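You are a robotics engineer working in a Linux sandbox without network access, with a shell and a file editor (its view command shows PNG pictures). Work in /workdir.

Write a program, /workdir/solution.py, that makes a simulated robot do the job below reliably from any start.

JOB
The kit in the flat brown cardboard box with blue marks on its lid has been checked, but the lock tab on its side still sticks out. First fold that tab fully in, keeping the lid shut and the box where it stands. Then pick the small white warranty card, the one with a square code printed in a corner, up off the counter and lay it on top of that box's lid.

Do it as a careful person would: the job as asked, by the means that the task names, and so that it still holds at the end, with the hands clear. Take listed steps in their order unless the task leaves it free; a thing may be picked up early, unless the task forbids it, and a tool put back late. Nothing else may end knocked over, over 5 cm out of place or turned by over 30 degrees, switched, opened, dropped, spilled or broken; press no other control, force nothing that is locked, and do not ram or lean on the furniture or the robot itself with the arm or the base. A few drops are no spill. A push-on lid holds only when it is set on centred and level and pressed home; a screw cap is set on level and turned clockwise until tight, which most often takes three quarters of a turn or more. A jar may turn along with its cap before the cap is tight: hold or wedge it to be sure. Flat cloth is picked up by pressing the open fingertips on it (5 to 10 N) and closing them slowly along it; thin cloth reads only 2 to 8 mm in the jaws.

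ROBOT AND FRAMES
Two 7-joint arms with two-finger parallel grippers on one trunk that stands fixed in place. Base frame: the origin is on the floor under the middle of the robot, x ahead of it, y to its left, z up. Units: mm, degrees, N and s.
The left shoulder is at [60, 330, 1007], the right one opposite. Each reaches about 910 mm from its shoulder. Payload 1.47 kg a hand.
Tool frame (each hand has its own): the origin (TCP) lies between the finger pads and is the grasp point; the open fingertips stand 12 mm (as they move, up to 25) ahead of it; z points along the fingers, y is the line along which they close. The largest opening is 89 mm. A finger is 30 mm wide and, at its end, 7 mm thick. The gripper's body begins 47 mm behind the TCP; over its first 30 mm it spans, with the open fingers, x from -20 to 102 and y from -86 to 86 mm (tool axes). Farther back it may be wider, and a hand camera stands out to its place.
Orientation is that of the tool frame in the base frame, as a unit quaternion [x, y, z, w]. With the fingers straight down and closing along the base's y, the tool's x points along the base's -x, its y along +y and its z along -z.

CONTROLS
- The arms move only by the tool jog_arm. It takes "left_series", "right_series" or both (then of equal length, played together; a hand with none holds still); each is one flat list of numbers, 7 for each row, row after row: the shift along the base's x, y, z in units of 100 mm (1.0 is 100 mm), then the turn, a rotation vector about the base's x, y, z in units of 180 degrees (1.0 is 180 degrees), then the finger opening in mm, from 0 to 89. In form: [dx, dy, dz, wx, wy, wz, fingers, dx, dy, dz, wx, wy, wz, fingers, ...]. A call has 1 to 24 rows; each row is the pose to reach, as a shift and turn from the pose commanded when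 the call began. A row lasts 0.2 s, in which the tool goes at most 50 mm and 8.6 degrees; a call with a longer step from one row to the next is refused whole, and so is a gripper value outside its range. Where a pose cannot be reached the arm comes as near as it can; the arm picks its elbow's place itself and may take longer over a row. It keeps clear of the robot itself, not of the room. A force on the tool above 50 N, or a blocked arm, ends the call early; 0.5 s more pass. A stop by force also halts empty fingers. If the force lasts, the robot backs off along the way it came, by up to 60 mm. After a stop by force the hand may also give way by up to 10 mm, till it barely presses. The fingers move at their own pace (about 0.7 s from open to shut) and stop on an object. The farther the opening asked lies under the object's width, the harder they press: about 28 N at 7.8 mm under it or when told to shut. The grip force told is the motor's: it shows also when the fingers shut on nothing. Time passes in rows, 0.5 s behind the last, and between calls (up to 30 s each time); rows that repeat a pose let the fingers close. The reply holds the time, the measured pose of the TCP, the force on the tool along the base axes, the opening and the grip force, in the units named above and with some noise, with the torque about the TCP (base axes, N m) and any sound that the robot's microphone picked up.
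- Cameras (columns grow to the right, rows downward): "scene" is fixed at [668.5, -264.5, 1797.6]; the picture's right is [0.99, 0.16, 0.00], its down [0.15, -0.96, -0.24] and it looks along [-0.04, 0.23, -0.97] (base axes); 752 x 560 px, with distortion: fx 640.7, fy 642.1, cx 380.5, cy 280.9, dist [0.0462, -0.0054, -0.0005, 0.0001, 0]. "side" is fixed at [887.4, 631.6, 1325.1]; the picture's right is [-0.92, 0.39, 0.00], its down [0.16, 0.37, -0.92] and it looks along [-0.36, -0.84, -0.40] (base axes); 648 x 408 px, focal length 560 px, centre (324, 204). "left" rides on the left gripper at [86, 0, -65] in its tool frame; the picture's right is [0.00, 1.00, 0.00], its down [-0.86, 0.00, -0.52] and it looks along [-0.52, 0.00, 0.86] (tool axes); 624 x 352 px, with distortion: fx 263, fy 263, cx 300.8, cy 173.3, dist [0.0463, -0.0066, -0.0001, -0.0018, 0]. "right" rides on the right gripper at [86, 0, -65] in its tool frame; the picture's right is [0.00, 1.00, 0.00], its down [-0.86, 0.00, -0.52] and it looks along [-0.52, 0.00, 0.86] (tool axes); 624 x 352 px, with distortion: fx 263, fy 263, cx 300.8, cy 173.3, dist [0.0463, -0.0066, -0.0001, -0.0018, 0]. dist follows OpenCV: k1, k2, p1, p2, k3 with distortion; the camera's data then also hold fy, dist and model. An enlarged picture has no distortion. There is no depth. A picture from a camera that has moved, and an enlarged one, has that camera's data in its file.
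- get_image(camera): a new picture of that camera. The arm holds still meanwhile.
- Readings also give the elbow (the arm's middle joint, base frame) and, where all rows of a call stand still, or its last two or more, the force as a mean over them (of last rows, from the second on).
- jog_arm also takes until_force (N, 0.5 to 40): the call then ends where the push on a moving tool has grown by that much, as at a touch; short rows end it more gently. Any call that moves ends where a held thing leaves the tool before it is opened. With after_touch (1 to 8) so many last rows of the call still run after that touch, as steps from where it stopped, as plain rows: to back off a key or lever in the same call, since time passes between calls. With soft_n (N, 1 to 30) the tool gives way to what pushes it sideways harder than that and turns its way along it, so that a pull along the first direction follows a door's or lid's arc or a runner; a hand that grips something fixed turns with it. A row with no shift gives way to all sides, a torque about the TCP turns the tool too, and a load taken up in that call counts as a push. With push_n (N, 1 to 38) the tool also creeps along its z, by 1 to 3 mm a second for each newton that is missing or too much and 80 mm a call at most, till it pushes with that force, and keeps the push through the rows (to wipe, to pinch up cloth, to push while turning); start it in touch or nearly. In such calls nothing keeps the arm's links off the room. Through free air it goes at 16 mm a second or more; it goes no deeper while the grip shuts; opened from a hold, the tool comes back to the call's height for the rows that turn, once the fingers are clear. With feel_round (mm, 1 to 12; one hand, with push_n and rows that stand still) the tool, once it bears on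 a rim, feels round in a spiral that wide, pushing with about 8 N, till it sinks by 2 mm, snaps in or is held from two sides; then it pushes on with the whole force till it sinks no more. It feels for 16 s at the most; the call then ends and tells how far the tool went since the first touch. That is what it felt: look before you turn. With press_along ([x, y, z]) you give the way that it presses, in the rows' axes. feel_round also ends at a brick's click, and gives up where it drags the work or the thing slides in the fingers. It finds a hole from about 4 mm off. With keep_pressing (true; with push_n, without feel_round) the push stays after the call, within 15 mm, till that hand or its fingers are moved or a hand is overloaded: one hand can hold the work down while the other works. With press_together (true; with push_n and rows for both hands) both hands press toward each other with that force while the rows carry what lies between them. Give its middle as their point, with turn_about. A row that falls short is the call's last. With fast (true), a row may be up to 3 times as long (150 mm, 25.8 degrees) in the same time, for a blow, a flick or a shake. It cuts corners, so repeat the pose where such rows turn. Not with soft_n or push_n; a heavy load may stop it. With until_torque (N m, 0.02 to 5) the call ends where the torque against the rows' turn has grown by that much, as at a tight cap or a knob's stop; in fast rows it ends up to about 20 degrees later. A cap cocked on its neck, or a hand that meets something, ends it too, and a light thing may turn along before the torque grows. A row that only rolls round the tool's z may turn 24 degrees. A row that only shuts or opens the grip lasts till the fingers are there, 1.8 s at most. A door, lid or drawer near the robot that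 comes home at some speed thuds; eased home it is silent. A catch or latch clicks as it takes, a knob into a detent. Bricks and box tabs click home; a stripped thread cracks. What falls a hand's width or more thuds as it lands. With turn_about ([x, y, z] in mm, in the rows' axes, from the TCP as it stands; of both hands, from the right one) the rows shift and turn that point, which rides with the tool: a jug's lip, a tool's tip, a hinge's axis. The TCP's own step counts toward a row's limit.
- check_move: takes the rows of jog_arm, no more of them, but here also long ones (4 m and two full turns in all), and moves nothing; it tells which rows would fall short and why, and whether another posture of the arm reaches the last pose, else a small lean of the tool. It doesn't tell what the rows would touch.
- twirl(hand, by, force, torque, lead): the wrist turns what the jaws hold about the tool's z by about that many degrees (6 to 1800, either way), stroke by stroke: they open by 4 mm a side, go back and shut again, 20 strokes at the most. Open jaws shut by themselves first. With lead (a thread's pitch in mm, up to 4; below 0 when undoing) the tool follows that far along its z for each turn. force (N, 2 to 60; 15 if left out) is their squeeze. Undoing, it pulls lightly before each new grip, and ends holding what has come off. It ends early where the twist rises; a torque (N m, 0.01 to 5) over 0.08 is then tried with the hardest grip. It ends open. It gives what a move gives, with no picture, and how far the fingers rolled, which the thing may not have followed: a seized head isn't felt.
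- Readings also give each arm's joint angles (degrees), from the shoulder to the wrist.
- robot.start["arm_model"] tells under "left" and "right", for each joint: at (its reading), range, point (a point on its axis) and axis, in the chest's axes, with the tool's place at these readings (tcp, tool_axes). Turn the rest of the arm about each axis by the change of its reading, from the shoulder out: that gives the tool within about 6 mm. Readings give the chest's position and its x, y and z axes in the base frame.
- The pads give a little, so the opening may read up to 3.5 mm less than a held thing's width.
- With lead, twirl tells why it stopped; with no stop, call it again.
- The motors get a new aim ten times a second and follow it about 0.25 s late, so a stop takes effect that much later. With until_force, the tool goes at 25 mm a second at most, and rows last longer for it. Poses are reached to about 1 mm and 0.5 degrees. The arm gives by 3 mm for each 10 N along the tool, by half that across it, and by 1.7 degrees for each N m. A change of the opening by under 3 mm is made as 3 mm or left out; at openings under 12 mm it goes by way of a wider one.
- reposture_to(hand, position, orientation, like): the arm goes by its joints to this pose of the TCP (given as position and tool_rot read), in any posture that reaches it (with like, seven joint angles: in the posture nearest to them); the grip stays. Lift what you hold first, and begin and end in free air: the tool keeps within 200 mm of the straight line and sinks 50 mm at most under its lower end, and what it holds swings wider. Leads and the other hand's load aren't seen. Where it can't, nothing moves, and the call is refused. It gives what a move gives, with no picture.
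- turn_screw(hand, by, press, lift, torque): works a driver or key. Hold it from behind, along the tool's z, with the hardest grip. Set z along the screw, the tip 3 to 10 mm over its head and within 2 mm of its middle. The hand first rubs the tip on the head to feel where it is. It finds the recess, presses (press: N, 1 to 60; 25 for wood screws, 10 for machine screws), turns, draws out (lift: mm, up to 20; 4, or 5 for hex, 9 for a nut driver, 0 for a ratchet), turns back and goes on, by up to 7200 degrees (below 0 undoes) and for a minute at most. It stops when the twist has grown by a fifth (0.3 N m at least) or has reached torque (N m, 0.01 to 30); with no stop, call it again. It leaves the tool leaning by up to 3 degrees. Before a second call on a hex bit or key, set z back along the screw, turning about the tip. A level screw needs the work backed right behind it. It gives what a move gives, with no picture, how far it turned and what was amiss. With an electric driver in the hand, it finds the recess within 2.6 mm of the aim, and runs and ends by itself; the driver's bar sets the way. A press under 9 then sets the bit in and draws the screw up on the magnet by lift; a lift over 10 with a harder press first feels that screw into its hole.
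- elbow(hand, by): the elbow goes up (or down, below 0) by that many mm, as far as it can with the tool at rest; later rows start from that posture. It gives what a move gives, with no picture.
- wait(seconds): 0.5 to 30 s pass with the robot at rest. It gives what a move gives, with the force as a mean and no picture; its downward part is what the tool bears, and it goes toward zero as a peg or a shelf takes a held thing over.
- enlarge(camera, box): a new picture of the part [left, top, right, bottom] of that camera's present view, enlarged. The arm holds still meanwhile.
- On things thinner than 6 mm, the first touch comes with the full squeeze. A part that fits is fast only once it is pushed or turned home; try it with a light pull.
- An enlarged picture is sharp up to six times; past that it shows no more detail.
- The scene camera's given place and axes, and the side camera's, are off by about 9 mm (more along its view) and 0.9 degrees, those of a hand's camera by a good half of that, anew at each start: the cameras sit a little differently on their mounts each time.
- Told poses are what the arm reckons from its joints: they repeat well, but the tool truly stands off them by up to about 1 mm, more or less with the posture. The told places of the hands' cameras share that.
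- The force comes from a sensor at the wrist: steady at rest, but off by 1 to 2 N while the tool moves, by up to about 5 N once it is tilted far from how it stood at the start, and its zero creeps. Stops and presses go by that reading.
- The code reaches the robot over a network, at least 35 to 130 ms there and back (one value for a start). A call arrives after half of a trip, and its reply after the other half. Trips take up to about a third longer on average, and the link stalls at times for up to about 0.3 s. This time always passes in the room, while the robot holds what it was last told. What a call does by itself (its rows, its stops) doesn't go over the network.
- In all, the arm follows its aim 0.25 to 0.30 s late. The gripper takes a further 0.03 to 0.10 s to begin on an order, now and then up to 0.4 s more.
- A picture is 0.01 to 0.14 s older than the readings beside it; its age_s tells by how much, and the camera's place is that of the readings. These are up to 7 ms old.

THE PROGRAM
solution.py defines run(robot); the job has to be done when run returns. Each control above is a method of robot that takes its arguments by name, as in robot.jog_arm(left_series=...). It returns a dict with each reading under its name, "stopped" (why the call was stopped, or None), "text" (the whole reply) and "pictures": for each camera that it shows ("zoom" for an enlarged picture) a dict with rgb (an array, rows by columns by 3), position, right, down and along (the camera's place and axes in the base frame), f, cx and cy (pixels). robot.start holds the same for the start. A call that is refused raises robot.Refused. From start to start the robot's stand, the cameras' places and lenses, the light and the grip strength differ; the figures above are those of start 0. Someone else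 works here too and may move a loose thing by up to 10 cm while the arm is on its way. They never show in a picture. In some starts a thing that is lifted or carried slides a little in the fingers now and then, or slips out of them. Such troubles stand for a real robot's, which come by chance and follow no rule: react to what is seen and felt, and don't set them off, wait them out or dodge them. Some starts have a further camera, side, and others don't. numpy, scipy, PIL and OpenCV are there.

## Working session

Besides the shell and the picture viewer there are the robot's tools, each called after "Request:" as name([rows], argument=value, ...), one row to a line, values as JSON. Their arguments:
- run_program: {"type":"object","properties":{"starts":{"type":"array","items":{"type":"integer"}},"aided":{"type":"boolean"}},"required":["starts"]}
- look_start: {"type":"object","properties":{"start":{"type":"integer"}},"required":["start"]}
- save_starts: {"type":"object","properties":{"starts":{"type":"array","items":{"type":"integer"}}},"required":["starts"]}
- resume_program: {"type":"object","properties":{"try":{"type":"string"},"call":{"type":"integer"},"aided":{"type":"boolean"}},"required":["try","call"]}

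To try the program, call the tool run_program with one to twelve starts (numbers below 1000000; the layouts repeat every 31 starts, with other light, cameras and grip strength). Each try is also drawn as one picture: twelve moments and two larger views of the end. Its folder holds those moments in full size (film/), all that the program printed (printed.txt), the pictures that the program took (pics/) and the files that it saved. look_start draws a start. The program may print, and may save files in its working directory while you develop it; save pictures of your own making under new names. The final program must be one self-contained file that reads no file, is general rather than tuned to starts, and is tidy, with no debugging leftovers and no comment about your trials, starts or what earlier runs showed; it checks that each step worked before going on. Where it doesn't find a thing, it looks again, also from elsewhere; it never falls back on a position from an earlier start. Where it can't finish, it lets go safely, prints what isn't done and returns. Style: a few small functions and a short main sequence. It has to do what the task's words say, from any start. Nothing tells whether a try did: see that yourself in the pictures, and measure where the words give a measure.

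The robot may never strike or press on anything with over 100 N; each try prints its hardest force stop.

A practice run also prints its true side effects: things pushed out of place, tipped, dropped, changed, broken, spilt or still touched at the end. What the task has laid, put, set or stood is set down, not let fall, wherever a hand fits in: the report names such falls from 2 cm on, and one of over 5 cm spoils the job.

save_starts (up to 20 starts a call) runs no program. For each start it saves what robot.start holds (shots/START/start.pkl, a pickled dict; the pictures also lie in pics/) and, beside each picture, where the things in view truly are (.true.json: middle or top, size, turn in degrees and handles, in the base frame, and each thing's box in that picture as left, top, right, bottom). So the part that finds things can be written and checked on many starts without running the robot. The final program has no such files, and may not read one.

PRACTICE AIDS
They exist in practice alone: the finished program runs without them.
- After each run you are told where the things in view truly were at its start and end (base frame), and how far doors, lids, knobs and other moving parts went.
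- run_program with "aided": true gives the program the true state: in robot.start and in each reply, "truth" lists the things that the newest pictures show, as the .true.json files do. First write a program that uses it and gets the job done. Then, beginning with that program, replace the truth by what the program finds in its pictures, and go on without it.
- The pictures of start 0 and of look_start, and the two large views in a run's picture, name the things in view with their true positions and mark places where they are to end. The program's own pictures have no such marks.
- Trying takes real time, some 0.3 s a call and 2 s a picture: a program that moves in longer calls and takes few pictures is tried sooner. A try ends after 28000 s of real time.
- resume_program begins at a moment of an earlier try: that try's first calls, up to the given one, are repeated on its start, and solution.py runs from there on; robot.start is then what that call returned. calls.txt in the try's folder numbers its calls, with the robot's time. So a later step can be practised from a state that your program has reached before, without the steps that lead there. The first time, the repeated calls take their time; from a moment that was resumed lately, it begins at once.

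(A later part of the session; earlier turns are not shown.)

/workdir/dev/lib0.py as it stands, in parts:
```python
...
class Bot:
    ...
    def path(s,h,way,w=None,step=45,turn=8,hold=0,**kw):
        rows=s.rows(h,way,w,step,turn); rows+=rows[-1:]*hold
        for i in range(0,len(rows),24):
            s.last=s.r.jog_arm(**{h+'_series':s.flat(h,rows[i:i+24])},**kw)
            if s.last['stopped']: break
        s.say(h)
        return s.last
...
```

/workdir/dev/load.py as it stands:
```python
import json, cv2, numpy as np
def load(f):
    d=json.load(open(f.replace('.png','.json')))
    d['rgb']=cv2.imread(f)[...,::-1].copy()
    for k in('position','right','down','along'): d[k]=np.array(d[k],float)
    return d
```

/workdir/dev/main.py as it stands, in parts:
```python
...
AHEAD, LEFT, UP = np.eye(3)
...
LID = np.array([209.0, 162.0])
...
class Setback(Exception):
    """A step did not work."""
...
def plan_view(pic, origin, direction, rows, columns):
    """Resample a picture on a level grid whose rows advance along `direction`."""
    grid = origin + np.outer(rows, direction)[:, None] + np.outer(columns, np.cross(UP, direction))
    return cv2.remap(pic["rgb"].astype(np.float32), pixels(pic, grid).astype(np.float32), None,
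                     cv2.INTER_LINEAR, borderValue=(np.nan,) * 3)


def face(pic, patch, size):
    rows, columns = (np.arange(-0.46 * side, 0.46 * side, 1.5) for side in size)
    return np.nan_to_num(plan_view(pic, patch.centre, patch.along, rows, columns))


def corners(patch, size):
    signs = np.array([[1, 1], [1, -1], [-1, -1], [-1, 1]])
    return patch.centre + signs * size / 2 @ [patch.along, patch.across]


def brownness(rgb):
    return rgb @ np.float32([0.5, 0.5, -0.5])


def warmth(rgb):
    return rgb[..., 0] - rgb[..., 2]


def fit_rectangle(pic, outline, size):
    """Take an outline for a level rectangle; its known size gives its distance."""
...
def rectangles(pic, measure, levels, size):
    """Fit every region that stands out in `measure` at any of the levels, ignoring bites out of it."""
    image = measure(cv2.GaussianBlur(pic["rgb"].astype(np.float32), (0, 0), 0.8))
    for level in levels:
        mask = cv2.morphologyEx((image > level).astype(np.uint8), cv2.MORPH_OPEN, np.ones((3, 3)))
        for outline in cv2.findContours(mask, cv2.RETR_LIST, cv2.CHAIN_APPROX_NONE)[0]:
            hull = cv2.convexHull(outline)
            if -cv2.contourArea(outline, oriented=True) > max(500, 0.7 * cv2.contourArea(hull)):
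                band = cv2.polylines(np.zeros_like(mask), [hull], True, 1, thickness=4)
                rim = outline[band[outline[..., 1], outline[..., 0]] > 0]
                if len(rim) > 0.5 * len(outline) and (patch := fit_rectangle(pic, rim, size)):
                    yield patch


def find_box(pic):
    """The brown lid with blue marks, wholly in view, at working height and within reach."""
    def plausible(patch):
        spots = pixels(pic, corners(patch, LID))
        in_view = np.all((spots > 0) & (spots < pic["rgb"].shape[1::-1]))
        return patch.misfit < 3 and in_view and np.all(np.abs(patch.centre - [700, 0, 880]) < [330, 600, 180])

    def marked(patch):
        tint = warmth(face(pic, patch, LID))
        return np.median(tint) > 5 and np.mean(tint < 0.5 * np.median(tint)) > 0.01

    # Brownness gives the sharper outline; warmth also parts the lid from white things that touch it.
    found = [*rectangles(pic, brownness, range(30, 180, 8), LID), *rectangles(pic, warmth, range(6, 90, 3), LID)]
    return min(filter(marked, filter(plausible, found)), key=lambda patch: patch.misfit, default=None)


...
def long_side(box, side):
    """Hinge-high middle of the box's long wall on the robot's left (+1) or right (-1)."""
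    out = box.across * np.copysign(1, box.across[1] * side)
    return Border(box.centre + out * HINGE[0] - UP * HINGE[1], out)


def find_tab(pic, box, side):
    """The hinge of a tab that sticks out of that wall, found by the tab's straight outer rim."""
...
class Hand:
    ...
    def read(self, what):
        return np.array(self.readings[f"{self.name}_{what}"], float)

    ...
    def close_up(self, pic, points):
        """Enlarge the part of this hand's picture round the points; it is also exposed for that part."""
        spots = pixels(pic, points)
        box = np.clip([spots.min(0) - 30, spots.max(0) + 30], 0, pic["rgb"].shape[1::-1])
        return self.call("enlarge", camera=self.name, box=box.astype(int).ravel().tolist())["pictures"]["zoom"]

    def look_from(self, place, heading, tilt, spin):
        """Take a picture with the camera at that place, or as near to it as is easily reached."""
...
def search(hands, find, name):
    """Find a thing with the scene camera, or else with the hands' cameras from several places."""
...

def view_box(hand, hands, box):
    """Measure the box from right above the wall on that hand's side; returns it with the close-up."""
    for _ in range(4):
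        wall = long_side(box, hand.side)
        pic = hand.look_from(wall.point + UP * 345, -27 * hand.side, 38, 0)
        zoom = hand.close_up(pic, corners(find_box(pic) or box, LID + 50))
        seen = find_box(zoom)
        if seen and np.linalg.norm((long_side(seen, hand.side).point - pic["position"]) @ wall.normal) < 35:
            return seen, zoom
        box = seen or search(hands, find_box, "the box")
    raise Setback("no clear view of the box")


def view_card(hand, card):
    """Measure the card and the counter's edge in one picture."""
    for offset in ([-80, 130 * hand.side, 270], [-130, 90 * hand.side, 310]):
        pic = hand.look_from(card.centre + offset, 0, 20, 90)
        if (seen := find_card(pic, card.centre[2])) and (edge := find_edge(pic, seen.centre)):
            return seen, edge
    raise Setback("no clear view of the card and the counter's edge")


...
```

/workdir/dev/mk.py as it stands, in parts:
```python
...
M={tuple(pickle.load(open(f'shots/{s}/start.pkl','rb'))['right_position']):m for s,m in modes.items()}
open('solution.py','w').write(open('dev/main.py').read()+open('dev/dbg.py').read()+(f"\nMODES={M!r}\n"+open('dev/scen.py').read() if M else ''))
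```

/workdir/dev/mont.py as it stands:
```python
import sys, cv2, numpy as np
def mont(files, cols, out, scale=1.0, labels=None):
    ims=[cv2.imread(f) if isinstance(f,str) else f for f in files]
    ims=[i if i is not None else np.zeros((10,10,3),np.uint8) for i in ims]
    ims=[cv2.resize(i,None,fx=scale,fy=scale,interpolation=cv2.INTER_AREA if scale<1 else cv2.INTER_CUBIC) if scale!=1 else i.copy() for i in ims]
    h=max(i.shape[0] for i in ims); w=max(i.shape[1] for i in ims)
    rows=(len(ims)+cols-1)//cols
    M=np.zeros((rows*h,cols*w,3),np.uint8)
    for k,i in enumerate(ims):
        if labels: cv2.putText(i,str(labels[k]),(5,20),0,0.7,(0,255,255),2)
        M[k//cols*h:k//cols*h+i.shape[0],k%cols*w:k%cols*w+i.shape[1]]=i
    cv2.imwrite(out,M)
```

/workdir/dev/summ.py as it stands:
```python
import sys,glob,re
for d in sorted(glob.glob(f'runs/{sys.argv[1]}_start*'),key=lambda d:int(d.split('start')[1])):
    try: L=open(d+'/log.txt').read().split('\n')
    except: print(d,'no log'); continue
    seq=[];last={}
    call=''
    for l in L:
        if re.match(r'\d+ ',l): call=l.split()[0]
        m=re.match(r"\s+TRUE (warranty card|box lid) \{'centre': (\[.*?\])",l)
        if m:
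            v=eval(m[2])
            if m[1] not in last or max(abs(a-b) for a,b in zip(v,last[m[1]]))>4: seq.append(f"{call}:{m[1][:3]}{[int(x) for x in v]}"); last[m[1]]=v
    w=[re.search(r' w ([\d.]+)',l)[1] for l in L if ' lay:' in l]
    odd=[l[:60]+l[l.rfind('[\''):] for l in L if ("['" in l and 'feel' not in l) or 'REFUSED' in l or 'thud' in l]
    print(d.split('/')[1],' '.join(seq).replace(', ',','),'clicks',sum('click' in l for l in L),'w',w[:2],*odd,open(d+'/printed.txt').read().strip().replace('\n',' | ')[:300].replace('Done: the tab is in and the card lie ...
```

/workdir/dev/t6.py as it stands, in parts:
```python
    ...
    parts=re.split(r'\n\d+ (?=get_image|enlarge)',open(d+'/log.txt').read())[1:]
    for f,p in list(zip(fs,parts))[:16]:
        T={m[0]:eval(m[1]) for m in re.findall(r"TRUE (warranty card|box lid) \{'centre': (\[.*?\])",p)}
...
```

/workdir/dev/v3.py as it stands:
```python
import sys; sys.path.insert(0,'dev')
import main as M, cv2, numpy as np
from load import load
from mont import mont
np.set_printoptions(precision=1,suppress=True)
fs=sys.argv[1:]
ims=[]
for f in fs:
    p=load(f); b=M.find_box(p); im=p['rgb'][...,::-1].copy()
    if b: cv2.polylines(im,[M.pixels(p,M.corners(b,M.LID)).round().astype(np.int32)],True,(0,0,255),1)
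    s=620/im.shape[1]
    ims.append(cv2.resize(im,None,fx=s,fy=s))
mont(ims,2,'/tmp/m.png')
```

Request:
run_program(starts=[19,20,21,22,23,24,25], aided=true)

```text
start 19: the program ran to its end; ended at 167 s after 98 calls; force stops 0; side effects: none; picture: runs/016_start19/film.png
truly, at the start (base frame, mm): lock tab middle [619.0, 33.0, 838.0], turned to 90.0 degrees (shut 0.0, open 150.0); warranty card middle [840.0, -300.0, 800.0], its own corners [[783.0, -270.0, 800.0], [830.0, -364.0, 800.0], [897.0, -330.0, 800.0], [850.0, -236.0, 800.0]], 100% lying open; box lid middle [687.0, -48.0, 870.0], turned to -0.0 degrees (shut 0.0, open 125.0); right dust flap middle [602.0, -98.0, 844.0], turned to 0.6 degrees (shut -11.0, open 85.0); tuck flap middle [647.0, 25.0, 844.0], turned to 0.5 degrees (shut -17.0, open 90.0)
truly, at the end (base frame, mm): lock tab middle [618.0, 33.0, 838.0], turned to 90.0 degrees (shut 0.0, open 150.0); warranty card middle [693.0, -35.0, 872.0], its own corners [[658.0, -89.0, 868.0], [756.0, -52.0, 877.0], [729.0, 18.0, 876.0], [631.0, -19.0, 867.0]], 100% lying open; box lid middle [687.0, -48.0, 870.0], turned to -0.0 degrees (shut 0.0, open 125.0); pen cap middle [651.0, 303.0, 805.0], turned -28.0 degrees; steel mug middle [664.0, 467.0, 838.0], turned -29.0 degrees; ballpoint pen middle [677.0, 252.0, 804.0], turned -26.0 degrees; delivery note middle [692.0, 293.0, 800.0], its own corners [[595.0, 373.0, 800.0], [648.0, 175.0, 800.0], [789.0, 213.0, 800.0], [736.0, 411.0, 800.0]], 100% lying open
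truly, parts that move: lock tab turns from 0 (shut) to 150 (open) degrees: 90 at the start, 90 to 90 on the way, 90 at the end; box lid turns from 0 (shut) to 125 (open) degrees: -0 at the start, -0 to -0 on the way, -0 at the end; right dust flap turns from -11 (shut) to 85 (open) degrees: 0.6 at the start, 0.6 to 0.6 on the way, 0.6 at the end; tuck flap turns from -17 (shut) to 90 (open) degrees: 0.5 at the start, 0.5 to 0.5 on the way, 0.5 at the end; left dust flap turns from -11 (shut) to 85 (open) degrees: 0.6 at the start, 0.6 to 0.6 on the way, 0.6 at the end; phone side button slides from 0 (shut) to 1 (open) mm: -0 at the start, -0 to -0 on the way, -0 at the end; mouse main button slides from 0 (shut) to 1 (open) mm: -0 at the start, -0 to -0 on the way, -0 at the end; mouse menu button slides from 0 (shut) to 1 (open) mm: -0 at the start, -0 to -0 on the way, -0 at the end
MODE {'slip': 0.3}
Trouble with the card: practice slip.
Done: the tab is in and the card lies on the lid.

start 20: the program ran to its end; ended at 177 s after 110 calls; force stops 0; side effects: none; picture: runs/016_start20/film.png
truly, at the start (base frame, mm): lock tab middle [719.0, 33.0, 838.0], turned to 90.0 degrees (shut 0.0, open 150.0); warranty card middle [940.0, -300.0, 800.0], its own corners [[883.0, -270.0, 800.0], [930.0, -364.0, 800.0], [997.0, -330.0, 800.0], [950.0, -236.0, 800.0]], 100% lying open; box lid middle [787.0, -48.0, 870.0], turned to -0.0 degrees (shut 0.0, open 125.0); right dust flap middle [702.0, -98.0, 844.0], turned to 0.6 degrees (shut -11.0, open 85.0)
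truly, at the end (base frame, mm): lock tab middle [718.0, 33.0, 838.0], turned to 90.0 degrees (shut 0.0, open 150.0); warranty card middle [792.0, -39.0, 872.0], its own corners [[756.0, -92.0, 868.0], [854.0, -55.0, 876.0], [828.0, 15.0, 875.0], [730.0, -22.0, 867.0]], 100% lying open; box lid middle [787.0, -48.0, 870.0], turned to -0.0 degrees (shut 0.0, open 125.0)
truly, parts that move: lock tab turns from 0 (shut) to 150 (open) degrees: 90 at the start, 90 to 90 on the way, 90 at the end; box lid turns from 0 (shut) to 125 (open) degrees: -0 at the start, -0 to -0 on the way, -0 at the end; right dust flap turns from -11 (shut) to 85 (open) degrees: 0.6 at the start, 0.6 to 0.6 on the way, 0.6 at the end; tuck flap turns from -17 (shut) to 90 (open) degrees: 0.5 at the start, 0.5 to 0.5 on the way, 0.5 at the end; left dust flap turns from -11 (shut) to 85 (open) degrees: 0.6 at the start, 0.6 to 0.6 on the way, 0.6 at the end; mouse main button slides from 0 (shut) to 1 (open) mm: -0 at the start, -0 to -0 on the way, -0 at the end; mouse menu button slides from 0 (shut) to 1 (open) mm: -0 at the start, -0 to -0 on the way, -0 at the end; scroll wheel turns from 0 (shut) to 360 (open) degrees: -0 at the start, -0 to -0 on the way, -0 at the end
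MODE {'slip': 0.5}
Trouble with the card: practice slip.
Giving up (no clear view of the box): the card is not on the lid.

start 21: the program ran to its end; ended at 111 s after 64 calls; force stops 0; side effects: none; picture: runs/016_start21/film.png
truly, at the start (base frame, mm): lock tab middle [669.0, 33.0, 838.0], turned to 90.0 degrees (shut 0.0, open 150.0); warranty card middle [890.0, -300.0, 800.0], its own corners [[833.0, -270.0, 800.0], [880.0, -364.0, 800.0], [947.0, -330.0, 800.0], [900.0, -236.0, 800.0]], 100% lying open; box lid middle [737.0, -48.0, 870.0], turned to -0.0 degrees (shut 0.0, open 125.0); right dust flap middle [652.0, -98.0, 844.0], turned to 0.6 degrees (shut -11.0, open 85.0); tuck flap middle [697.0, 25.0, 844.0], turned to 0.5 degrees (shut -17.0, open 90.0)
truly, at the end (base frame, mm): lock tab middle [668.0, 33.0, 839.0], turned to 90.0 degrees (shut 0.0, open 150.0); warranty card middle [740.0, -48.0, 872.0], its own corners [[707.0, -103.0, 868.0], [803.0, -62.0, 876.0], [774.0, 7.0, 875.0], [677.0, -34.0, 867.0]], 100% lying open; box lid middle [737.0, -47.0, 870.0], turned to -0.0 degrees (shut 0.0, open 125.0); pen cap middle [701.0, 303.0, 805.0], turned -28.0 degrees
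truly, parts that move: lock tab turns from 0 (shut) to 150 (open) degrees: 90 at the start, 90 to 90 on the way, 90 at the end; box lid turns from 0 (shut) to 125 (open) degrees: -0 at the start, -0 to -0 on the way, -0 at the end; right dust flap turns from -11 (shut) to 85 (open) degrees: 0.6 at the start, 0.6 to 0.6 on the way, 0.6 at the end; tuck flap turns from -17 (shut) to 90 (open) degrees: 0.5 at the start, 0.5 to 0.5 on the way, 0.5 at the end; left dust flap turns from -11 (shut) to 85 (open) degrees: 0.6 at the start, 0.6 to 0.6 on the way, 0.6 at the end; mouse main button slides from 0 (shut) to 1 (open) mm: -0 at the start, -0 to -0 on the way, -0 at the end; mouse menu button slides from 0 (shut) to 1 (open) mm: -0 at the start, -0 to -0 on the way, -0 at the end; scroll wheel turns from 0 (shut) to 360 (open) degrees: -0 at the start, -0 to -0 on the way, -0 at the end
MODE {'slip': 0.62}
Trouble with the card: practice slip.
Done: the tab is in and the card lies on the lid.

start 22: the program ran to its end; ended at 108 s after 70 calls; force stops 0; side effects: none; picture: runs/016_start22/film.png
truly, at the start (base frame, mm): lock tab middle [619.0, 33.0, 838.0], turned to 90.0 degrees (shut 0.0, open 150.0); warranty card middle [840.0, -300.0, 800.0], its own corners [[783.0, -270.0, 800.0], [830.0, -364.0, 800.0], [897.0, -330.0, 800.0], [850.0, -236.0, 800.0]], 100% lying open; box lid middle [687.0, -48.0, 870.0], turned to -0.0 degrees (shut 0.0, open 125.0); right dust flap middle [602.0, -98.0, 844.0], turned to 0.6 degrees (shut -11.0, open 85.0); tuck flap middle [647.0, 25.0, 844.0], turned to 0.5 degrees (shut -17.0, open 90.0); bag of steel fittings middle [643.0, -80.0, 819.0]
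truly, at the end (base frame, mm): lock tab middle [619.0, 33.0, 838.0], turned to 90.0 degrees (shut 0.0, open 150.0); warranty card middle [669.0, -116.0, 869.0], its own corners [[632.0, -169.0, 865.0], [731.0, -135.0, 873.0], [706.0, -64.0, 873.0], [608.0, -98.0, 864.0]], 100% lying open; box lid middle [687.0, -48.0, 870.0], turned to -0.0 degrees (shut 0.0, open 125.0); pen cap middle [651.0, 303.0, 805.0], turned -28.0 degrees; steel mug middle [664.0, 467.0, 838.0], turned -29.0 degrees; ballpoint pen middle [677.0, 252.0, 804.0], turned -26.0 degrees; delivery note middle [692.0, 293.0, 800.0], its own corners [[595.0, 373.0, 800.0], [648.0, 175.0, 800.0], [789.0, 213.0, 800.0], [736.0, 411.0, 800.0]], 100% lying open; bag of steel fittings middle [643.0, -80.0, 819.0]
truly, parts that move: lock tab turns from 0 (shut) to 150 (open) degrees: 90 at the start, 90 to 90 on the way, 90 at the end; box lid turns from 0 (shut) to 125 (open) degrees: -0 at the start, -0 to -0 on the way, -0 at the end; right dust flap turns from -11 (shut) to 85 (open) degrees: 0.6 at the start, 0.6 to 0.6 on the way, 0.6 at the end; tuck flap turns from -17 (shut) to 90 (open) degrees: 0.5 at the start, 0.5 to 0.5 on the way, 0.5 at the end; left dust flap turns from -11 (shut) to 85 (open) degrees: 0.6 at the start, 0.6 to 0.6 on the way, 0.6 at the end; phone side button slides from 0 (shut) to 1 (open) mm: -0 at the start, -0 to -0 on the way, -0 at the end; mouse main button slides from 0 (shut) to 1 (open) mm: -0 at the start, -0 to -0 on the way, -0 at the end; mouse menu button slides from 0 (shut) to 1 (open) mm: -0 at the start, -0 to -0 on the way, -0 at the end
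MODE {'slip': 0.75}
Trouble with the card: practice slip.
Giving up (no clear view of the box): the card is not on the lid.

start 23: the program ran to its end; ended at 125 s after 87 calls; force stops 0; side effects: none; picture: runs/016_start23/film.png
truly, at the start (base frame, mm): lock tab middle [719.0, 33.0, 838.0], turned to 90.0 degrees (shut 0.0, open 150.0); warranty card middle [940.0, -300.0, 800.0], its own corners [[883.0, -270.0, 800.0], [930.0, -364.0, 800.0], [997.0, -330.0, 800.0], [950.0, -236.0, 800.0]], 100% lying open; box lid middle [787.0, -48.0, 870.0], turned to -0.0 degrees (shut 0.0, open 125.0); right dust flap middle [702.0, -98.0, 844.0], turned to 0.6 degrees (shut -11.0, open 85.0)
truly, at the end (base frame, mm): lock tab middle [718.0, 33.0, 838.0], turned to 90.0 degrees (shut 0.0, open 150.0); warranty card middle [783.0, -41.0, 871.0], its own corners [[746.0, -93.0, 867.0], [844.0, -59.0, 876.0], [819.0, 12.0, 875.0], [721.0, -23.0, 867.0]], 100% lying open; box lid middle [787.0, -48.0, 870.0], turned to -0.0 degrees (shut 0.0, open 125.0)
truly, parts that move: lock tab turns from 0 (shut) to 150 (open) degrees: 90 at the start, 90 to 90 on the way, 90 at the end; box lid turns from 0 (shut) to 125 (open) degrees: -0 at the start, -0 to -0 on the way, -0 at the end; right dust flap turns from -11 (shut) to 85 (open) degrees: 0.6 at the start, 0.6 to 0.6 on the way, 0.6 at the end; tuck flap turns from -17 (shut) to 90 (open) degrees: 0.5 at the start, 0.5 to 0.5 on the way, 0.5 at the end; left dust flap turns from -11 (shut) to 85 (open) degrees: 0.6 at the start, 0.6 to 0.6 on the way, 0.6 at the end; mouse main button slides from 0 (shut) to 1 (open) mm: -0 at the start, -0 to -0 on the way, -0 at the end; mouse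 menu button slides from 0 (shut) to 1 (open) mm: -0 at the start, -0 to -0 on the way, -0 at the end; scroll wheel turns from 0 (shut) to 360 (open) degrees: -0 at the start, -0 to -0 on the way, -0 at the end
MODE {'off': (-10, -62)}
Done: the tab is in and the card lies on the lid.

start 24: the program ran to its end; ended at 124 s after 70 calls; force stops 0; side effects: none; picture: runs/016_start24/film.png
truly, at the start (base frame, mm): lock tab middle [669.0, 33.0, 838.0], turned to 90.0 degrees (shut 0.0, open 150.0); warranty card middle [890.0, -300.0, 800.0], its own corners [[833.0, -270.0, 800.0], [880.0, -364.0, 800.0], [947.0, -330.0, 800.0], [900.0, -236.0, 800.0]], 100% lying open; box lid middle [737.0, -48.0, 870.0], turned to -0.0 degrees (shut 0.0, open 125.0); right dust flap middle [652.0, -98.0, 844.0], turned to 0.6 degrees (shut -11.0, open 85.0); tuck flap middle [697.0, 25.0, 844.0], turned to 0.5 degrees (shut -17.0, open 90.0)
truly, at the end (base frame, mm): lock tab middle [668.0, 33.0, 838.0], turned to 90.0 degrees (shut 0.0, open 150.0); warranty card middle [732.0, -42.0, 871.0], its own corners [[696.0, -95.0, 867.0], [794.0, -60.0, 876.0], [769.0, 11.0, 875.0], [670.0, -24.0, 867.0]], 100% lying open; box lid middle [737.0, -48.0, 870.0], turned to -0.0 degrees (shut 0.0, open 125.0); right dust flap middle [651.0, -98.0, 844.0], turned to 0.6 degrees (shut -11.0, open 85.0); pen cap middle [701.0, 303.0, 805.0], turned -28.0 degrees
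truly, parts that move: lock tab turns from 0 (shut) to 150 (open) degrees: 90 at the start, 90 to 90 on the way, 90 at the end; box lid turns from 0 (shut) to 125 (open) degrees: -0 at the start, -0 to -0 on the way, -0 at the end; right dust flap turns from -11 (shut) to 85 (open) degrees: 0.6 at the start, 0.6 to 0.6 on the way, 0.6 at the end; tuck flap turns from -17 (shut) to 90 (open) degrees: 0.5 at the start, 0.5 to 0.5 on the way, 0.5 at the end; phone side button slides from 0 (shut) to 1 (open) mm: -0 at the start, -0 to -0 on the way, -0 at the end; mouse main button slides from 0 (shut) to 1 (open) mm: -0 at the start, -0 to -0 on the way, -0 at the end; mouse menu button slides from 0 (shut) to 1 (open) mm: -0 at the start, -0 to -0 on the way, -0 at the end; scroll wheel turns from 0 (shut) to 360 (open) degrees: -0 at the start, -0 to -0 on the way, -0 at the end
MODE {'stale': (30, -70)}
Done: the tab is in and the card lies on the lid.

start 25: the program ran to its end; ended at 148 s after 86 calls; force stops 0; side effects: none; picture: runs/016_start25/film.png
truly, at the start (base frame, mm): lock tab middle [619.0, 33.0, 838.0], turned to 90.0 degrees (shut 0.0, open 150.0); warranty card middle [840.0, -300.0, 800.0], its own corners [[783.0, -270.0, 800.0], [830.0, -364.0, 800.0], [897.0, -330.0, 800.0], [850.0, -236.0, 800.0]], 100% lying open; box lid middle [687.0, -48.0, 870.0], turned to -0.0 degrees (shut 0.0, open 125.0); right dust flap middle [602.0, -98.0, 844.0], turned to 0.6 degrees (shut -11.0, open 85.0); tuck flap middle [647.0, 25.0, 844.0], turned to 0.5 degrees (shut -17.0, open 90.0); cardboard box middle [688.0, -45.0, 839.0], turned -149.0 degrees
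truly, at the end (base frame, mm): lock tab middle [628.0, 18.0, 855.0], turned to -0.0 degrees (shut 0.0, open 150.0); warranty card middle [690.0, -44.0, 872.0], its own corners [[654.0, -97.0, 868.0], [752.0, -60.0, 876.0], [726.0, 10.0, 875.0], [628.0, -27.0, 867.0]], 100% lying open; box lid middle [688.0, -47.0, 870.0], turned to -0.0 degrees (shut 0.0, open 125.0); pen cap middle [651.0, 303.0, 805.0], turned -28.0 degrees; steel mug middle [664.0, 467.0, 838.0], turned -29.0 degrees; ballpoint pen middle [677.0, 252.0, 804.0], turned -26.0 degrees; delivery note middle [692.0, 293.0, 800.0], its own corners [[595.0, 373.0, 800.0], [648.0, 175.0, 800.0], [789.0, 213.0, 800.0], [736.0, 411.0, 800.0]], 100% lying open
truly, parts that move: lock tab turns from 0 (shut) to 150 (open) degrees: 90 at the start, 0 to 90 on the way, -0 at the end; box lid turns from 0 (shut) to 125 (open) degrees: -0 at the start, -0 to -0 on the way, -0 at the end; right dust flap turns from -11 (shut) to 85 (open) degrees: 0.6 at the start, 0.6 to 0.6 on the way, 0.6 at the end; tuck flap turns from -17 (shut) to 90 (open) degrees: 0.5 at the start, 0.5 to 0.5 on the way, 0.5 at the end; left dust flap turns from -11 (shut) to 85 (open) degrees: 0.6 at the start, 0.6 to 0.6 on the way, 0.6 at the end; phone side button slides from 0 (shut) to 1 (open) mm: -0 at the start, -0 to -0 on the way, -0 at the end; mouse main button slides from 0 (shut) to 1 (open) mm: -0 at the start, -0 to -0 on the way, -0 at the end; mouse menu button slides from 0 (shut) to 1 (open) mm: -0 at the start, -0 to -0 on the way, -0 at the end
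MODE {}
Done: the tab is in and the card lies on the lid.
```

```bash
cd /workdir; python3 dev/summ.py 016; tail -32 runs/016_start22/log.txt | cut -c1-200; ls runs/016_start22/pics/*.png | tail -12; python3 dev/v3.py $(ls runs/016_start22/pics/*{right,zoom}.png | sort | tail -4) $(ls runs/016_start20/pics/*{right,zoom}.png | sort | tail -2)
```

```text
016_start19 3:war[840,-300,800] 3:box[687,-48,870] 22:war[671,-302,800] 32:war[612,-305,800] 49:war[727,-201,800] 65:war[676,-300,800] 75:war[610,-300,800] 96:war[693,-35,872] clicks 0 w ['1.6', '1.6'] MODE {'slip': 0.3} | Trouble with the card: practice slip. | OK
016_start20 3:war[940,-300,800] 3:box[787,-48,870] 22:war[772,-300,800] 32:war[711,-301,800] 49:war[779,-198,800] 65:war[774,-302,800] 75:war[712,-304,800] 96:war[792,-39,872] clicks 0 w ['1.6', '1.6'] MODE {'slip': 0.5} | Trouble with the card: practice slip. | Giving up (no clear view of the box): the card is not on the lid.
016_start21 3:war[890,-300,800] 3:box[737,-48,870] 22:war[723,-306,800] 32:war[661,-307,800] 49:war[724,-148,868] 62:war[740,-48,872] clicks 0 w [] MODE {'slip': 0.62} | Trouble with the card: practice slip. | OK
016_start22 3:war[840,-300,800] 3:box[687,-48,870] 22:war[669,-309,800] 32:war[612,-310,800] 49:war[669,-116,869] clicks 0 w [] MODE {'slip': 0.75} | Trouble with the card: practice slip. | Giving up (no clear view of the box): the card is not on the lid.
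016_start23 3:war[940,-300,800] 3:box[787,-48,870] 22:war[772,-312,800] 32:war[713,-313,800] 54:war[780,-108,870] 73:war[783,-41,871] clicks 0 w ['1.6', '1.6'] MODE {'off': (-10, -62)} | OK
016_start24 3:war[890,-300,800] 3:box[737,-48,870] 36:war[716,-301,800] 46:war[657,-303,800] 68:war[732,-42,871] clicks 0 w ['1.6', '1.6'] MODE {'stale': (30, -70)} | OK
016_start25 3:war[840,-300,800] 3:box[687,-48,870] 52:war[665,-304,800] 62:war[608,-304,800] 84:war[690,-44,872] clicks 1 w ['1.6', '1.6'] MODE {} | OK
      TRUE warranty card {'centre': [669.0, -116.0, 869.0], 'own_corners': [[632.0, -169.0, 865.0], [731.0, -135.0, 873.0], [706.0, -64.0, 873.0], [608.0, -98.0, 864.0]]}
      TRUE box lid {'centre': [687.0, -48.0, 870.0], 'now': -0.0}
    find_box None
62 enlarge {'camera': 'left', 'box': [170, 0, 508, 314]}
      TRUE lock tab {'centre': [619.0, 33.0, 838.0], 'now': 90.0}
      TRUE warranty card {'centre': [669.0, -116.0, 869.0], 'own_corners': [[632.0, -169.0, 865.0], [731.0, -135.0, 873.0], [706.0, -64.0, 873.0], [608.0, -98.0, 864.0]]}
      TRUE box lid {'centre': [687.0, -48.0, 870.0], 'now': -0.0}
    find_box None
63 100.9 l swing:250<park:275<search:307 [ 399.7  280.6 1101. ] F [-0.3, -0.2, 0.4] w 88.9 [  7 -34   2 125   0  80   9] 
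64 get_image {'camera': 'scene'}
      TRUE lock tab {'centre': [619.0, 33.0, 838.0], 'now': 90.0}
      TRUE warranty card {'centre': [669.0, -116.0, 869.0], 'own_corners': [[632.0, -169.0, 865.0], [731.0, -135.0, 873.0], [706.0, -64.0, 873.0], [608.0, -98.0, 864.0]]}
      TRUE box lid {'centre': [687.0, -48.0, 870.0], 'now': -0.0}
    find_box (array([698.3, -57. , 896.8]), 29.9, 1.9)
65 103.7 l swing:250<look_from:297<view_box:323 [ 643.6   25.2 1085.6] F [-0.2, -0.7, 0.3] w 88.9 [ 16   6  13 103  -4  33   3] 
66 105.7 l look_from:298 [ 643.7   23.  1085.5] F [-0.3, -0.4, 0.3] w 88.9 [ 16   6  13 103  -4  33   4] 
67 get_image {'camera': 'left'}
      TRUE lock tab {'centre': [619.0, 33.0, 838.0], 'now': 90.0}
      TRUE warranty card {'centre': [669.0, -116.0, 869.0], 'own_corners': [[632.0, -169.0, 865.0], [731.0, -135.0, 873.0], [706.0, -64.0, 873.0], [608.0, -98.0, 864.0]]}
      TRUE box lid {'centre': [687.0, -48.0, 870.0], 'now': -0.0}
    find_box (array([695.6, -47.3, 894.9]), 29.3, 3.0)
68 enlarge {'camera': 'left', 'box': [164, 0, 502, 320]}
      TRUE lock tab {'centre': [619.0, 33.0, 838.0], 'now': 90.0}
      TRUE warranty card {'centre': [669.0, -116.0, 869.0], 'own_corners': [[632.0, -169.0, 865.0], [731.0, -135.0, 873.0], [706.0, -64.0, 873.0], [608.0, -98.0, 864.0]]}
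      TRUE box lid {'centre': [687.0, -48.0, 870.0], 'now': -0.0}
    find_box None
69 107.6 l swing:250<park:275<search:307 [ 399.6  279.7 1100.7] F [-0.3, -0.5, 0.4] w 88.9 [ 10 -34   0 125  -2  80  10] 
70 get_image {'camera': 'scene'}
      TRUE lock tab {'centre': [619.0, 33.0, 838.0], 'now': 90.0}
      TRUE warranty card {'centre': [669.0, -116.0, 869.0], 'own_corners': [[632.0, -169.0, 865.0], [731.0, -135.0, 873.0], [706.0, -64.0, 873.0], [608.0, -98.0, 864.0]]}
      TRUE box lid {'centre': [687.0, -48.0, 870.0], 'now': -0.0}
    find_box (array([698.3, -57. , 896.8]), 29.9, 1.9)
runs/016_start22/pics/063_left.png
runs/016_start22/pics/064_zoom.png
runs/016_start22/pics/066_scene.png
runs/016_start22/pics/069_left.png
runs/016_start22/pics/070_zoom.png
runs/016_start22/pics/073_scene.png
runs/016_start22/pics/076_left.png
runs/016_start22/pics/077_zoom.png
runs/016_start22/pics/080_scene.png
runs/016_start22/pics/083_left.png
runs/016_start22/pics/084_zoom.png
runs/016_start22/pics/087_scene.png
```

View /tmp/m.png

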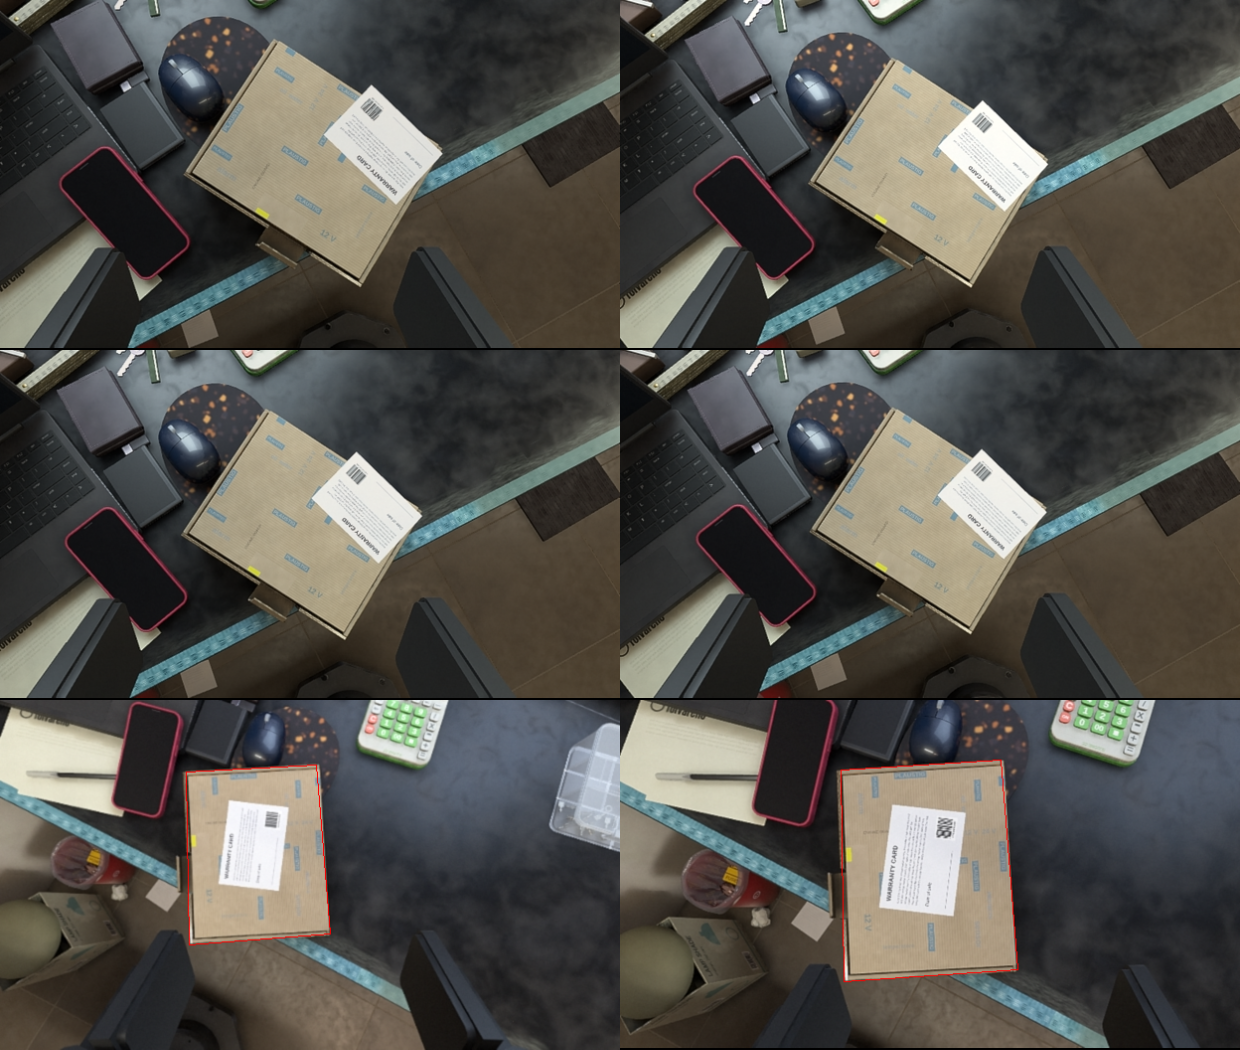

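```bash
cd /workdir; cat > dev/v4.py <<'EOF'
import sys; sys.path.insert(0,'dev')
import main as M, cv2, numpy as np
from load import load
from mont import mont
np.set_printoptions(precision=1,suppress=True)
p=load(sys.argv[1]); ims=[]
for m,L in((M.brownness,range(30,180,8)),(M.warmth,range(6,90,3))):
    for l in L:
        r=[q for q in M.rectangles(p,m,[l],M.LID) if np.linalg.norm(q.centre-[690,-48,870])<150]
        if r: print(m.__name__,l,[(q.centre,round(q.misfit,1)) for q in r])
img=M.warmth(cv2.GaussianBlur(p['rgb'].astype(np.float32),(0,0),0.8))
for l in (27,33,39,42): ims.append(cv2.cvtColor(((img>l)*255).astype(np.uint8),cv2.COLOR_GRAY2BGR))
mont(ims,2,'/tmp/m.png',scale=600/img.shape[1])
EOF
python3 dev/v4.py runs/016_start22/pics/084_zoom.png
```

```text
brownness 62 [(array([695.1, -46.1, 898.9]), np.float64(3.3))]
brownness 70 [(array([695.8, -47.5, 896.2]), np.float64(3.1))]
brownness 86 [(array([697.2, -50.7, 882.9]), np.float64(3.9))]
brownness 94 [(array([698.2, -51.6, 883.3]), np.float64(4.4))]
```

View /tmp/m.png

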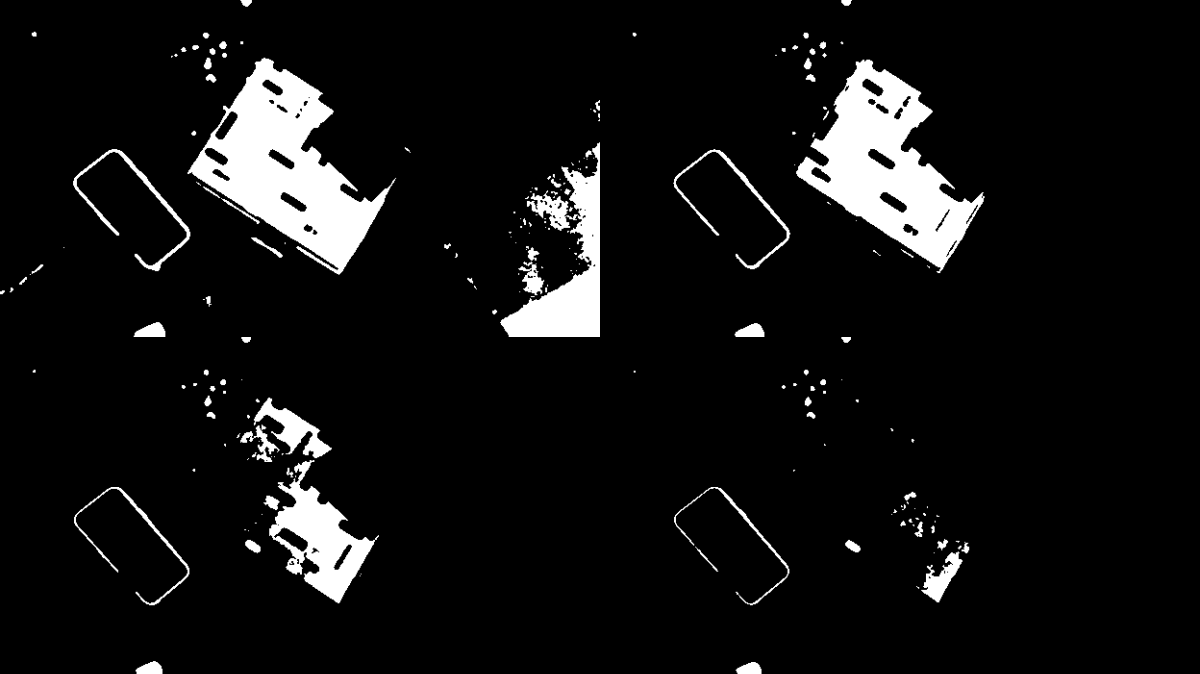

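```bash
cd /workdir; python3 - <<'EOF'
s=open('dev/main.py').read()
s=s.replace("if len(rim) > 0.5 * len(outline) and (patch","if len(rim) > 0.4 * cv2.arcLength(hull, True) and (patch")
old=s[s.index('def view_box('):s.index('def view_card(')]
new='''def view_box(hand, hands, box):
    """Measure the box from right above the wall on that hand's side; returns it with the close-up."""
    for _ in range(4):
        pic = hand.look_from(long_side(box, hand.side).point + UP * 345, -27 * hand.side, 38, 0)
        zoom = hand.close_up(pic, corners(find_box(pic) or box, LID + 50))
        seen = find_box(zoom)
        if seen and np.linalg.norm((seen.centre - box.centre)[:2]) < 35:
            return seen, zoom
        box = seen or search(hands, find_box, "the box")
    raise Setback("no clear view of the box")


'''
s=s.replace(old,new)
open('dev/main.py','w').write(s)
EOF
sed -i 's/list(zip(fs,parts))\[:16\]/list(zip(fs,parts))[:24]/' dev/t6.py
time python3 dev/t6.py | awk 'NR<12 || /_right/ || /016_start2[123]/'
```

```text
('box', 'left') 126 missed [] min [-19.4 -46.9 -98.4] max [14.2 10.4 22.9] misfit max 2.2
('box', 'right') 11 missed [] min [ -12.5   -2.4 -102.3] max [  5.2 129.4  11.8] misfit max 2.9
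('box', 'scene') 124 missed [] min [-19.3 -26.5 -68.6] max [26.9 19.6 44.9] misfit max 2.3
('box', 'zoom') 130 missed [] min [ -6.2  -4.6 -12.8] max [11.6  9.9 23.3] misfit max 1.9
('card', 'right') 191 missed [] min [ -9.4  -8.1 -17.1] max [13.2 10.3 12.2] misfit max 0.5
('card', 'scene') 124 missed [] min [-24.  -30.3 -47.5] max [26.3 14.8 37.5] misfit max 0.6
('card', 'zoom') 41 missed [] min [ -5.5  -5.7 -17.4] max [10.   4.3 15.4] misfit max 0.5
('tab0', 'zoom') 64 missed [] min [0. 0. 0.] max [1. 1. 1.] misfit max 0.0
('tab1', 'zoom') 56 missed [] min [1. 1. 1.] max [1. 1. 1.] misfit max 0.0
runs/012_start0/pics/050_zoom.png [11.6  2.7 14.3] 1.7
runs/012_start0/pics/059_scene.png [  0.8   0.  -36. ] 1.7
runs/015_start19/pics/020_right.png [ -12.5  129.4 -102.3] 2.9
runs/016_start19/pics/120_right.png [3.5 4.  1.7] 1.0
runs/016_start20/pics/120_right.png [5.2 3.8 1. ] 1.1
runs/016_start20/pics/124_right.png [ 1.3  1.6 10.8] 0.6
runs/016_start20/pics/128_right.png [ 0.7  1.9 11. ] 0.8
runs/016_start20/pics/132_right.png [ 0.9  1.7 11.8] 0.8
runs/016_start21/pics/062_left.png [ 1.9  2.6 -6.6] 1.8
runs/016_start21/pics/079_right.png [4.  2.2 0.1] 0.9
runs/016_start22/pics/063_left.png [ 7.5  1.7 18.4] 1.7
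runs/016_start22/pics/066_scene.png [11.4 -9.  26.9] 1.8
runs/016_start22/pics/070_zoom.png [ 8.1  2.9 22.3] 1.4
runs/016_start22/pics/073_scene.png [11.3 -9.  26.8] 1.8
runs/016_start22/pics/076_left.png [ 7.5  1.4 19. ] 1.7
runs/016_start22/pics/077_zoom.png [ 7.5  2.8 22.9] 1.7
runs/016_start22/pics/080_scene.png [11.3 -9.  26.8] 1.9
runs/016_start22/pics/083_left.png [ 7.3  1.7 19.9] 1.8
runs/016_start22/pics/087_scene.png [11.3 -9.  26.8] 1.9
runs/016_start23/pics/071_scene.png [-3.7 -5.9 33.3] 1.9
runs/016_start23/pics/091_right.png [ 1.6 -1.7  4.7] 0.9
runs/016_start23/pics/095_right.png [ 0.1 -0.6  4.6] 1.3
runs/016_start23/pics/100_right.png [ 1.1 -2.4  6.1] 0.8
runs/016_start23/pics/104_right.png [ 1.3 -1.4  5.4] 1.2
real	0m34.616s
user	1m2.435s
sys	0m3.904s
```

```bash
cd /workdir; cat >> dev/t6.py <<'EOF'
for r in R:
    if r[0]=='tab0' and r[3][0]==1 or r[0]=='tab1' and r[3][0]==0: print('TAB',r[:3])
EOF
python3 dev/t6.py | awk '/^TAB/ || /-98|-46.9|-68/'
```

```text
('box', 'left') 126 missed [] min [-19.4 -46.9 -98.4] max [14.2 10.4 22.9] misfit max 2.2
('box', 'scene') 124 missed [] min [-19.3 -26.5 -68.6] max [26.9 19.6 44.9] misfit max 2.3
runs/013_start10/pics/062_scene.png [-19.3  11.8 -68.6] 2.3
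runs/014_start17/pics/050_left.png [-19.4 -46.9 -98.4] 1.4
TAB ('tab0', 'zoom', 'runs/013_start13/pics/052_zoom.png')
```

```bash
cd /workdir; python3 dev/v3.py runs/013_start13/pics/052_zoom.png runs/014_start17/pics/050_left.png; python3 - <<'EOF'
import sys; sys.path.insert(0,'dev')
import main as M, numpy as np
from load import load
np.set_printoptions(precision=1,suppress=True)
for f in ('runs/013_start13/pics/052_zoom.png','runs/014_start17/pics/050_left.png'):
  p=load(f)
  for m,L in((M.brownness,range(30,180,8)),(M.warmth,range(6,90,3))):
    for l in L:
        r=[q for q in M.rectangles(p,m,[l],M.LID) if np.linalg.norm(q.centre-[720,-48,870])<200 and q.misfit<4]
        if r: print(m.__name__,l,[(q.centre,round(float(q.misfit),1), M.find_tab(p,q,1) is not None) for q in r])
EOF
```

```text
brownness 70 [(array([683.9, -40.8, 875.6]), 2.6, False)]
brownness 78 [(array([684.1, -42.1, 873.6]), 2.5, False)]
brownness 86 [(array([688.3, -44.9, 865.5]), 1.9, False)]
brownness 94 [(array([687.4, -47.4, 859.1]), 2.2, False)]
brownness 102 [(array([687.6, -47.9, 857.2]), 2.6, False)]
brownness 110 [(array([688.9, -49.8, 854.1]), 1.8, True)]
warmth 33 [(array([682.2, -39.2, 878.3]), 2.6, False)]
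warmth 36 [(array([682.5, -39.4, 877.1]), 2.8, False)]
warmth 39 [(array([682.7, -39.7, 876.1]), 2.8, False)]
warmth 42 [(array([683.5, -39.9, 874.5]), 3.2, False)]
warmth 45 [(array([688.1, -45.3, 864. ]), 1.6, False)]
warmth 48 [(array([689. , -46. , 860.4]), 1.6, False)]
warmth 51 [(array([690.3, -47.6, 857.2]), 1.5, True)]
warmth 54 [(array([689.8, -51.4, 849. ]), 1.7, True)]
brownness 78 [(array([786.1, -40.8, 886.6]), 2.8, False)]
brownness 86 [(array([790. , -45.9, 879.1]), 1.6, False)]
brownness 94 [(array([789.8, -49.8, 870.2]), 1.5, False)]
brownness 102 [(array([792.4, -50.1, 865. ]), 2.1, False)]
brownness 110 [(array([792.6, -50.5, 862.8]), 2.4, False)]
brownness 118 [(array([769.6, -96.9, 771.6]), 1.4, False)]
warmth 27 [(array([785.5, -41.9, 885.3]), 2.3, False)]
warmth 30 [(array([786.1, -42.2, 883.1]), 2.2, False)]
warmth 33 [(array([785.9, -40.9, 883.6]), 2.6, False)]
warmth 36 [(array([787. , -41.8, 879.9]), 3.4, False)]
```

View /tmp/m.png

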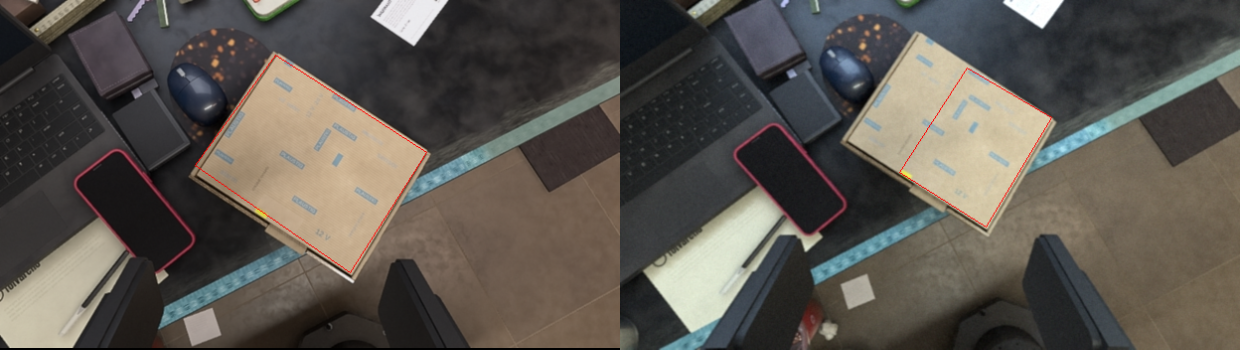

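```bash
cd /workdir; python3 - <<'EOF'
s=open('dev/main.py').read()
old=s[s.index('                if len(rim) > 0.4'):s.index('def find_box(')]
new='''                missing = 1 - len(rim) / np.count_nonzero(cv2.polylines(np.zeros_like(mask), [hull], True, 1))
                if missing < 0.5 and (patch := fit_rectangle(pic, rim, size)):
                    yield patch._replace(misfit=patch.misfit + 3 * max(0, missing))


'''
s=s.replace(old,new)
s=s.replace("return patch.misfit < 3 and in_view","return patch.misfit < 3.5 and in_view")
open('dev/main.py','w').write(s)
EOF
cat > dev/t7.py <<'EOF'
import sys,glob,re,numpy as np,cv2; sys.path.insert(0,'dev')
import main as M
from load import load
from multiprocessing import Pool
def job(a):
    f,t=a; pic=load(f); b=M.find_box(pic)
    if not b or pic['position'][1]<b.centre[1]: return None
    wall=M.long_side(b,1); columns=np.arange(-104.5,104.5)
    strip=M.brownness(M.plan_view(pic,wall.point,wall.normal,np.arange(-4,46),columns))
    strip=cv2.blur(strip,(3,3))/np.median(M.brownness(M.face(pic,b,M.LID)))
    rim=cv2.blur(np.clip(np.nan_to_num(strip[:-6]-strip[6:])/0.2,-1,1),(50,1)).max(1)
    rows=np.arange(-4,40)
    last=rows[rim>0.6].max() if (rim>0.6).any() else -9
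    return t>20,last,rim[rows>=10].max(),rim[rows>=14].max(),f
jobs=[]
for d in sorted(glob.glob('runs/01[2-9]_start*')+glob.glob('runs/02*_start*')):
    fs=[f for f in sorted(glob.glob(d+'/pics/*.png')) if not f.split('/')[-1].startswith('000')]
    try: parts=re.split(r'\n\d+ (?=get_image|enlarge)',open(d+'/log.txt').read())[1:]
    except: continue
    for f,p in list(zip(fs,parts))[:24]:
        m=re.search(r"lock tab.*?'now': ([-\d.]+)",p)
        if m and 'zoom' in f: jobs.append((f,float(m[1])))
R=[r for r in Pool(4).map(job,jobs) if r]
for o in(0,1):
    g=[r for r in R if r[0]==o]
    print(o,len(g),'last row',sorted(int(r[1]) for r in g)[::max(1,len(g)//12)],max(r[1] for r in g),'score10',min(r[2] for r in g),max(r[2] for r in g),'score14',min(r[3] for r in g),max(r[3] for r in g))
EOF
python3 dev/t6.py | awk 'NR<11 || /^TAB/'; python3 dev/t7.py
```

```text
('box', 'left') 126 missed [] min [ -6.4  -4.1 -13.2] max [12.3 10.4 23.5] misfit max 3.2
('box', 'right') 11 missed [] min [ -12.5   -2.4 -102.3] max [  5.4 129.4  10.8] misfit max 3.4
('box', 'scene') 124 missed [] min [-19.1 -33.  -37.5] max [24.  19.6 46.2] misfit max 2.7
('box', 'zoom') 130 missed [] min [-6.2 -4.6 -9.1] max [11.6  9.9 23.3] misfit max 3.1
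('card', 'right') 191 missed [] min [ -9.4  -8.1 -17.1] max [13.2 10.3 12.2] misfit max 0.5
('card', 'scene') 124 missed [] min [-24.  -30.3 -47.5] max [26.3 14.8 37.5] misfit max 0.6
('card', 'zoom') 41 missed [] min [ -5.5  -5.7 -17.4] max [10.   4.3 15.4] misfit max 0.5
('tab0', 'zoom') 64 missed [] min [0. 0. 0.] max [0. 0. 0.] misfit max 0.0
('tab1', 'zoom') 56 missed [] min [1. 1. 1.] max [1. 1. 1.] misfit max 0.0
runs/012_start0/pics/050_zoom.png [11.6  2.7 14.3] 2.4
0 64 last row [1, 3, 4, 4, 4, 4, 5, 5, 7, 7, 7, 7, 8] 9 score10 0.10521712 0.31190398 score14 0.10521712 0.31190398
1 56 last row [20, 21, 21, 21, 23, 23, 23, 24, 24, 24, 24, 24, 24, 25] 28 score10 0.85026383 1.0 score14 0.85026383 1.0
```

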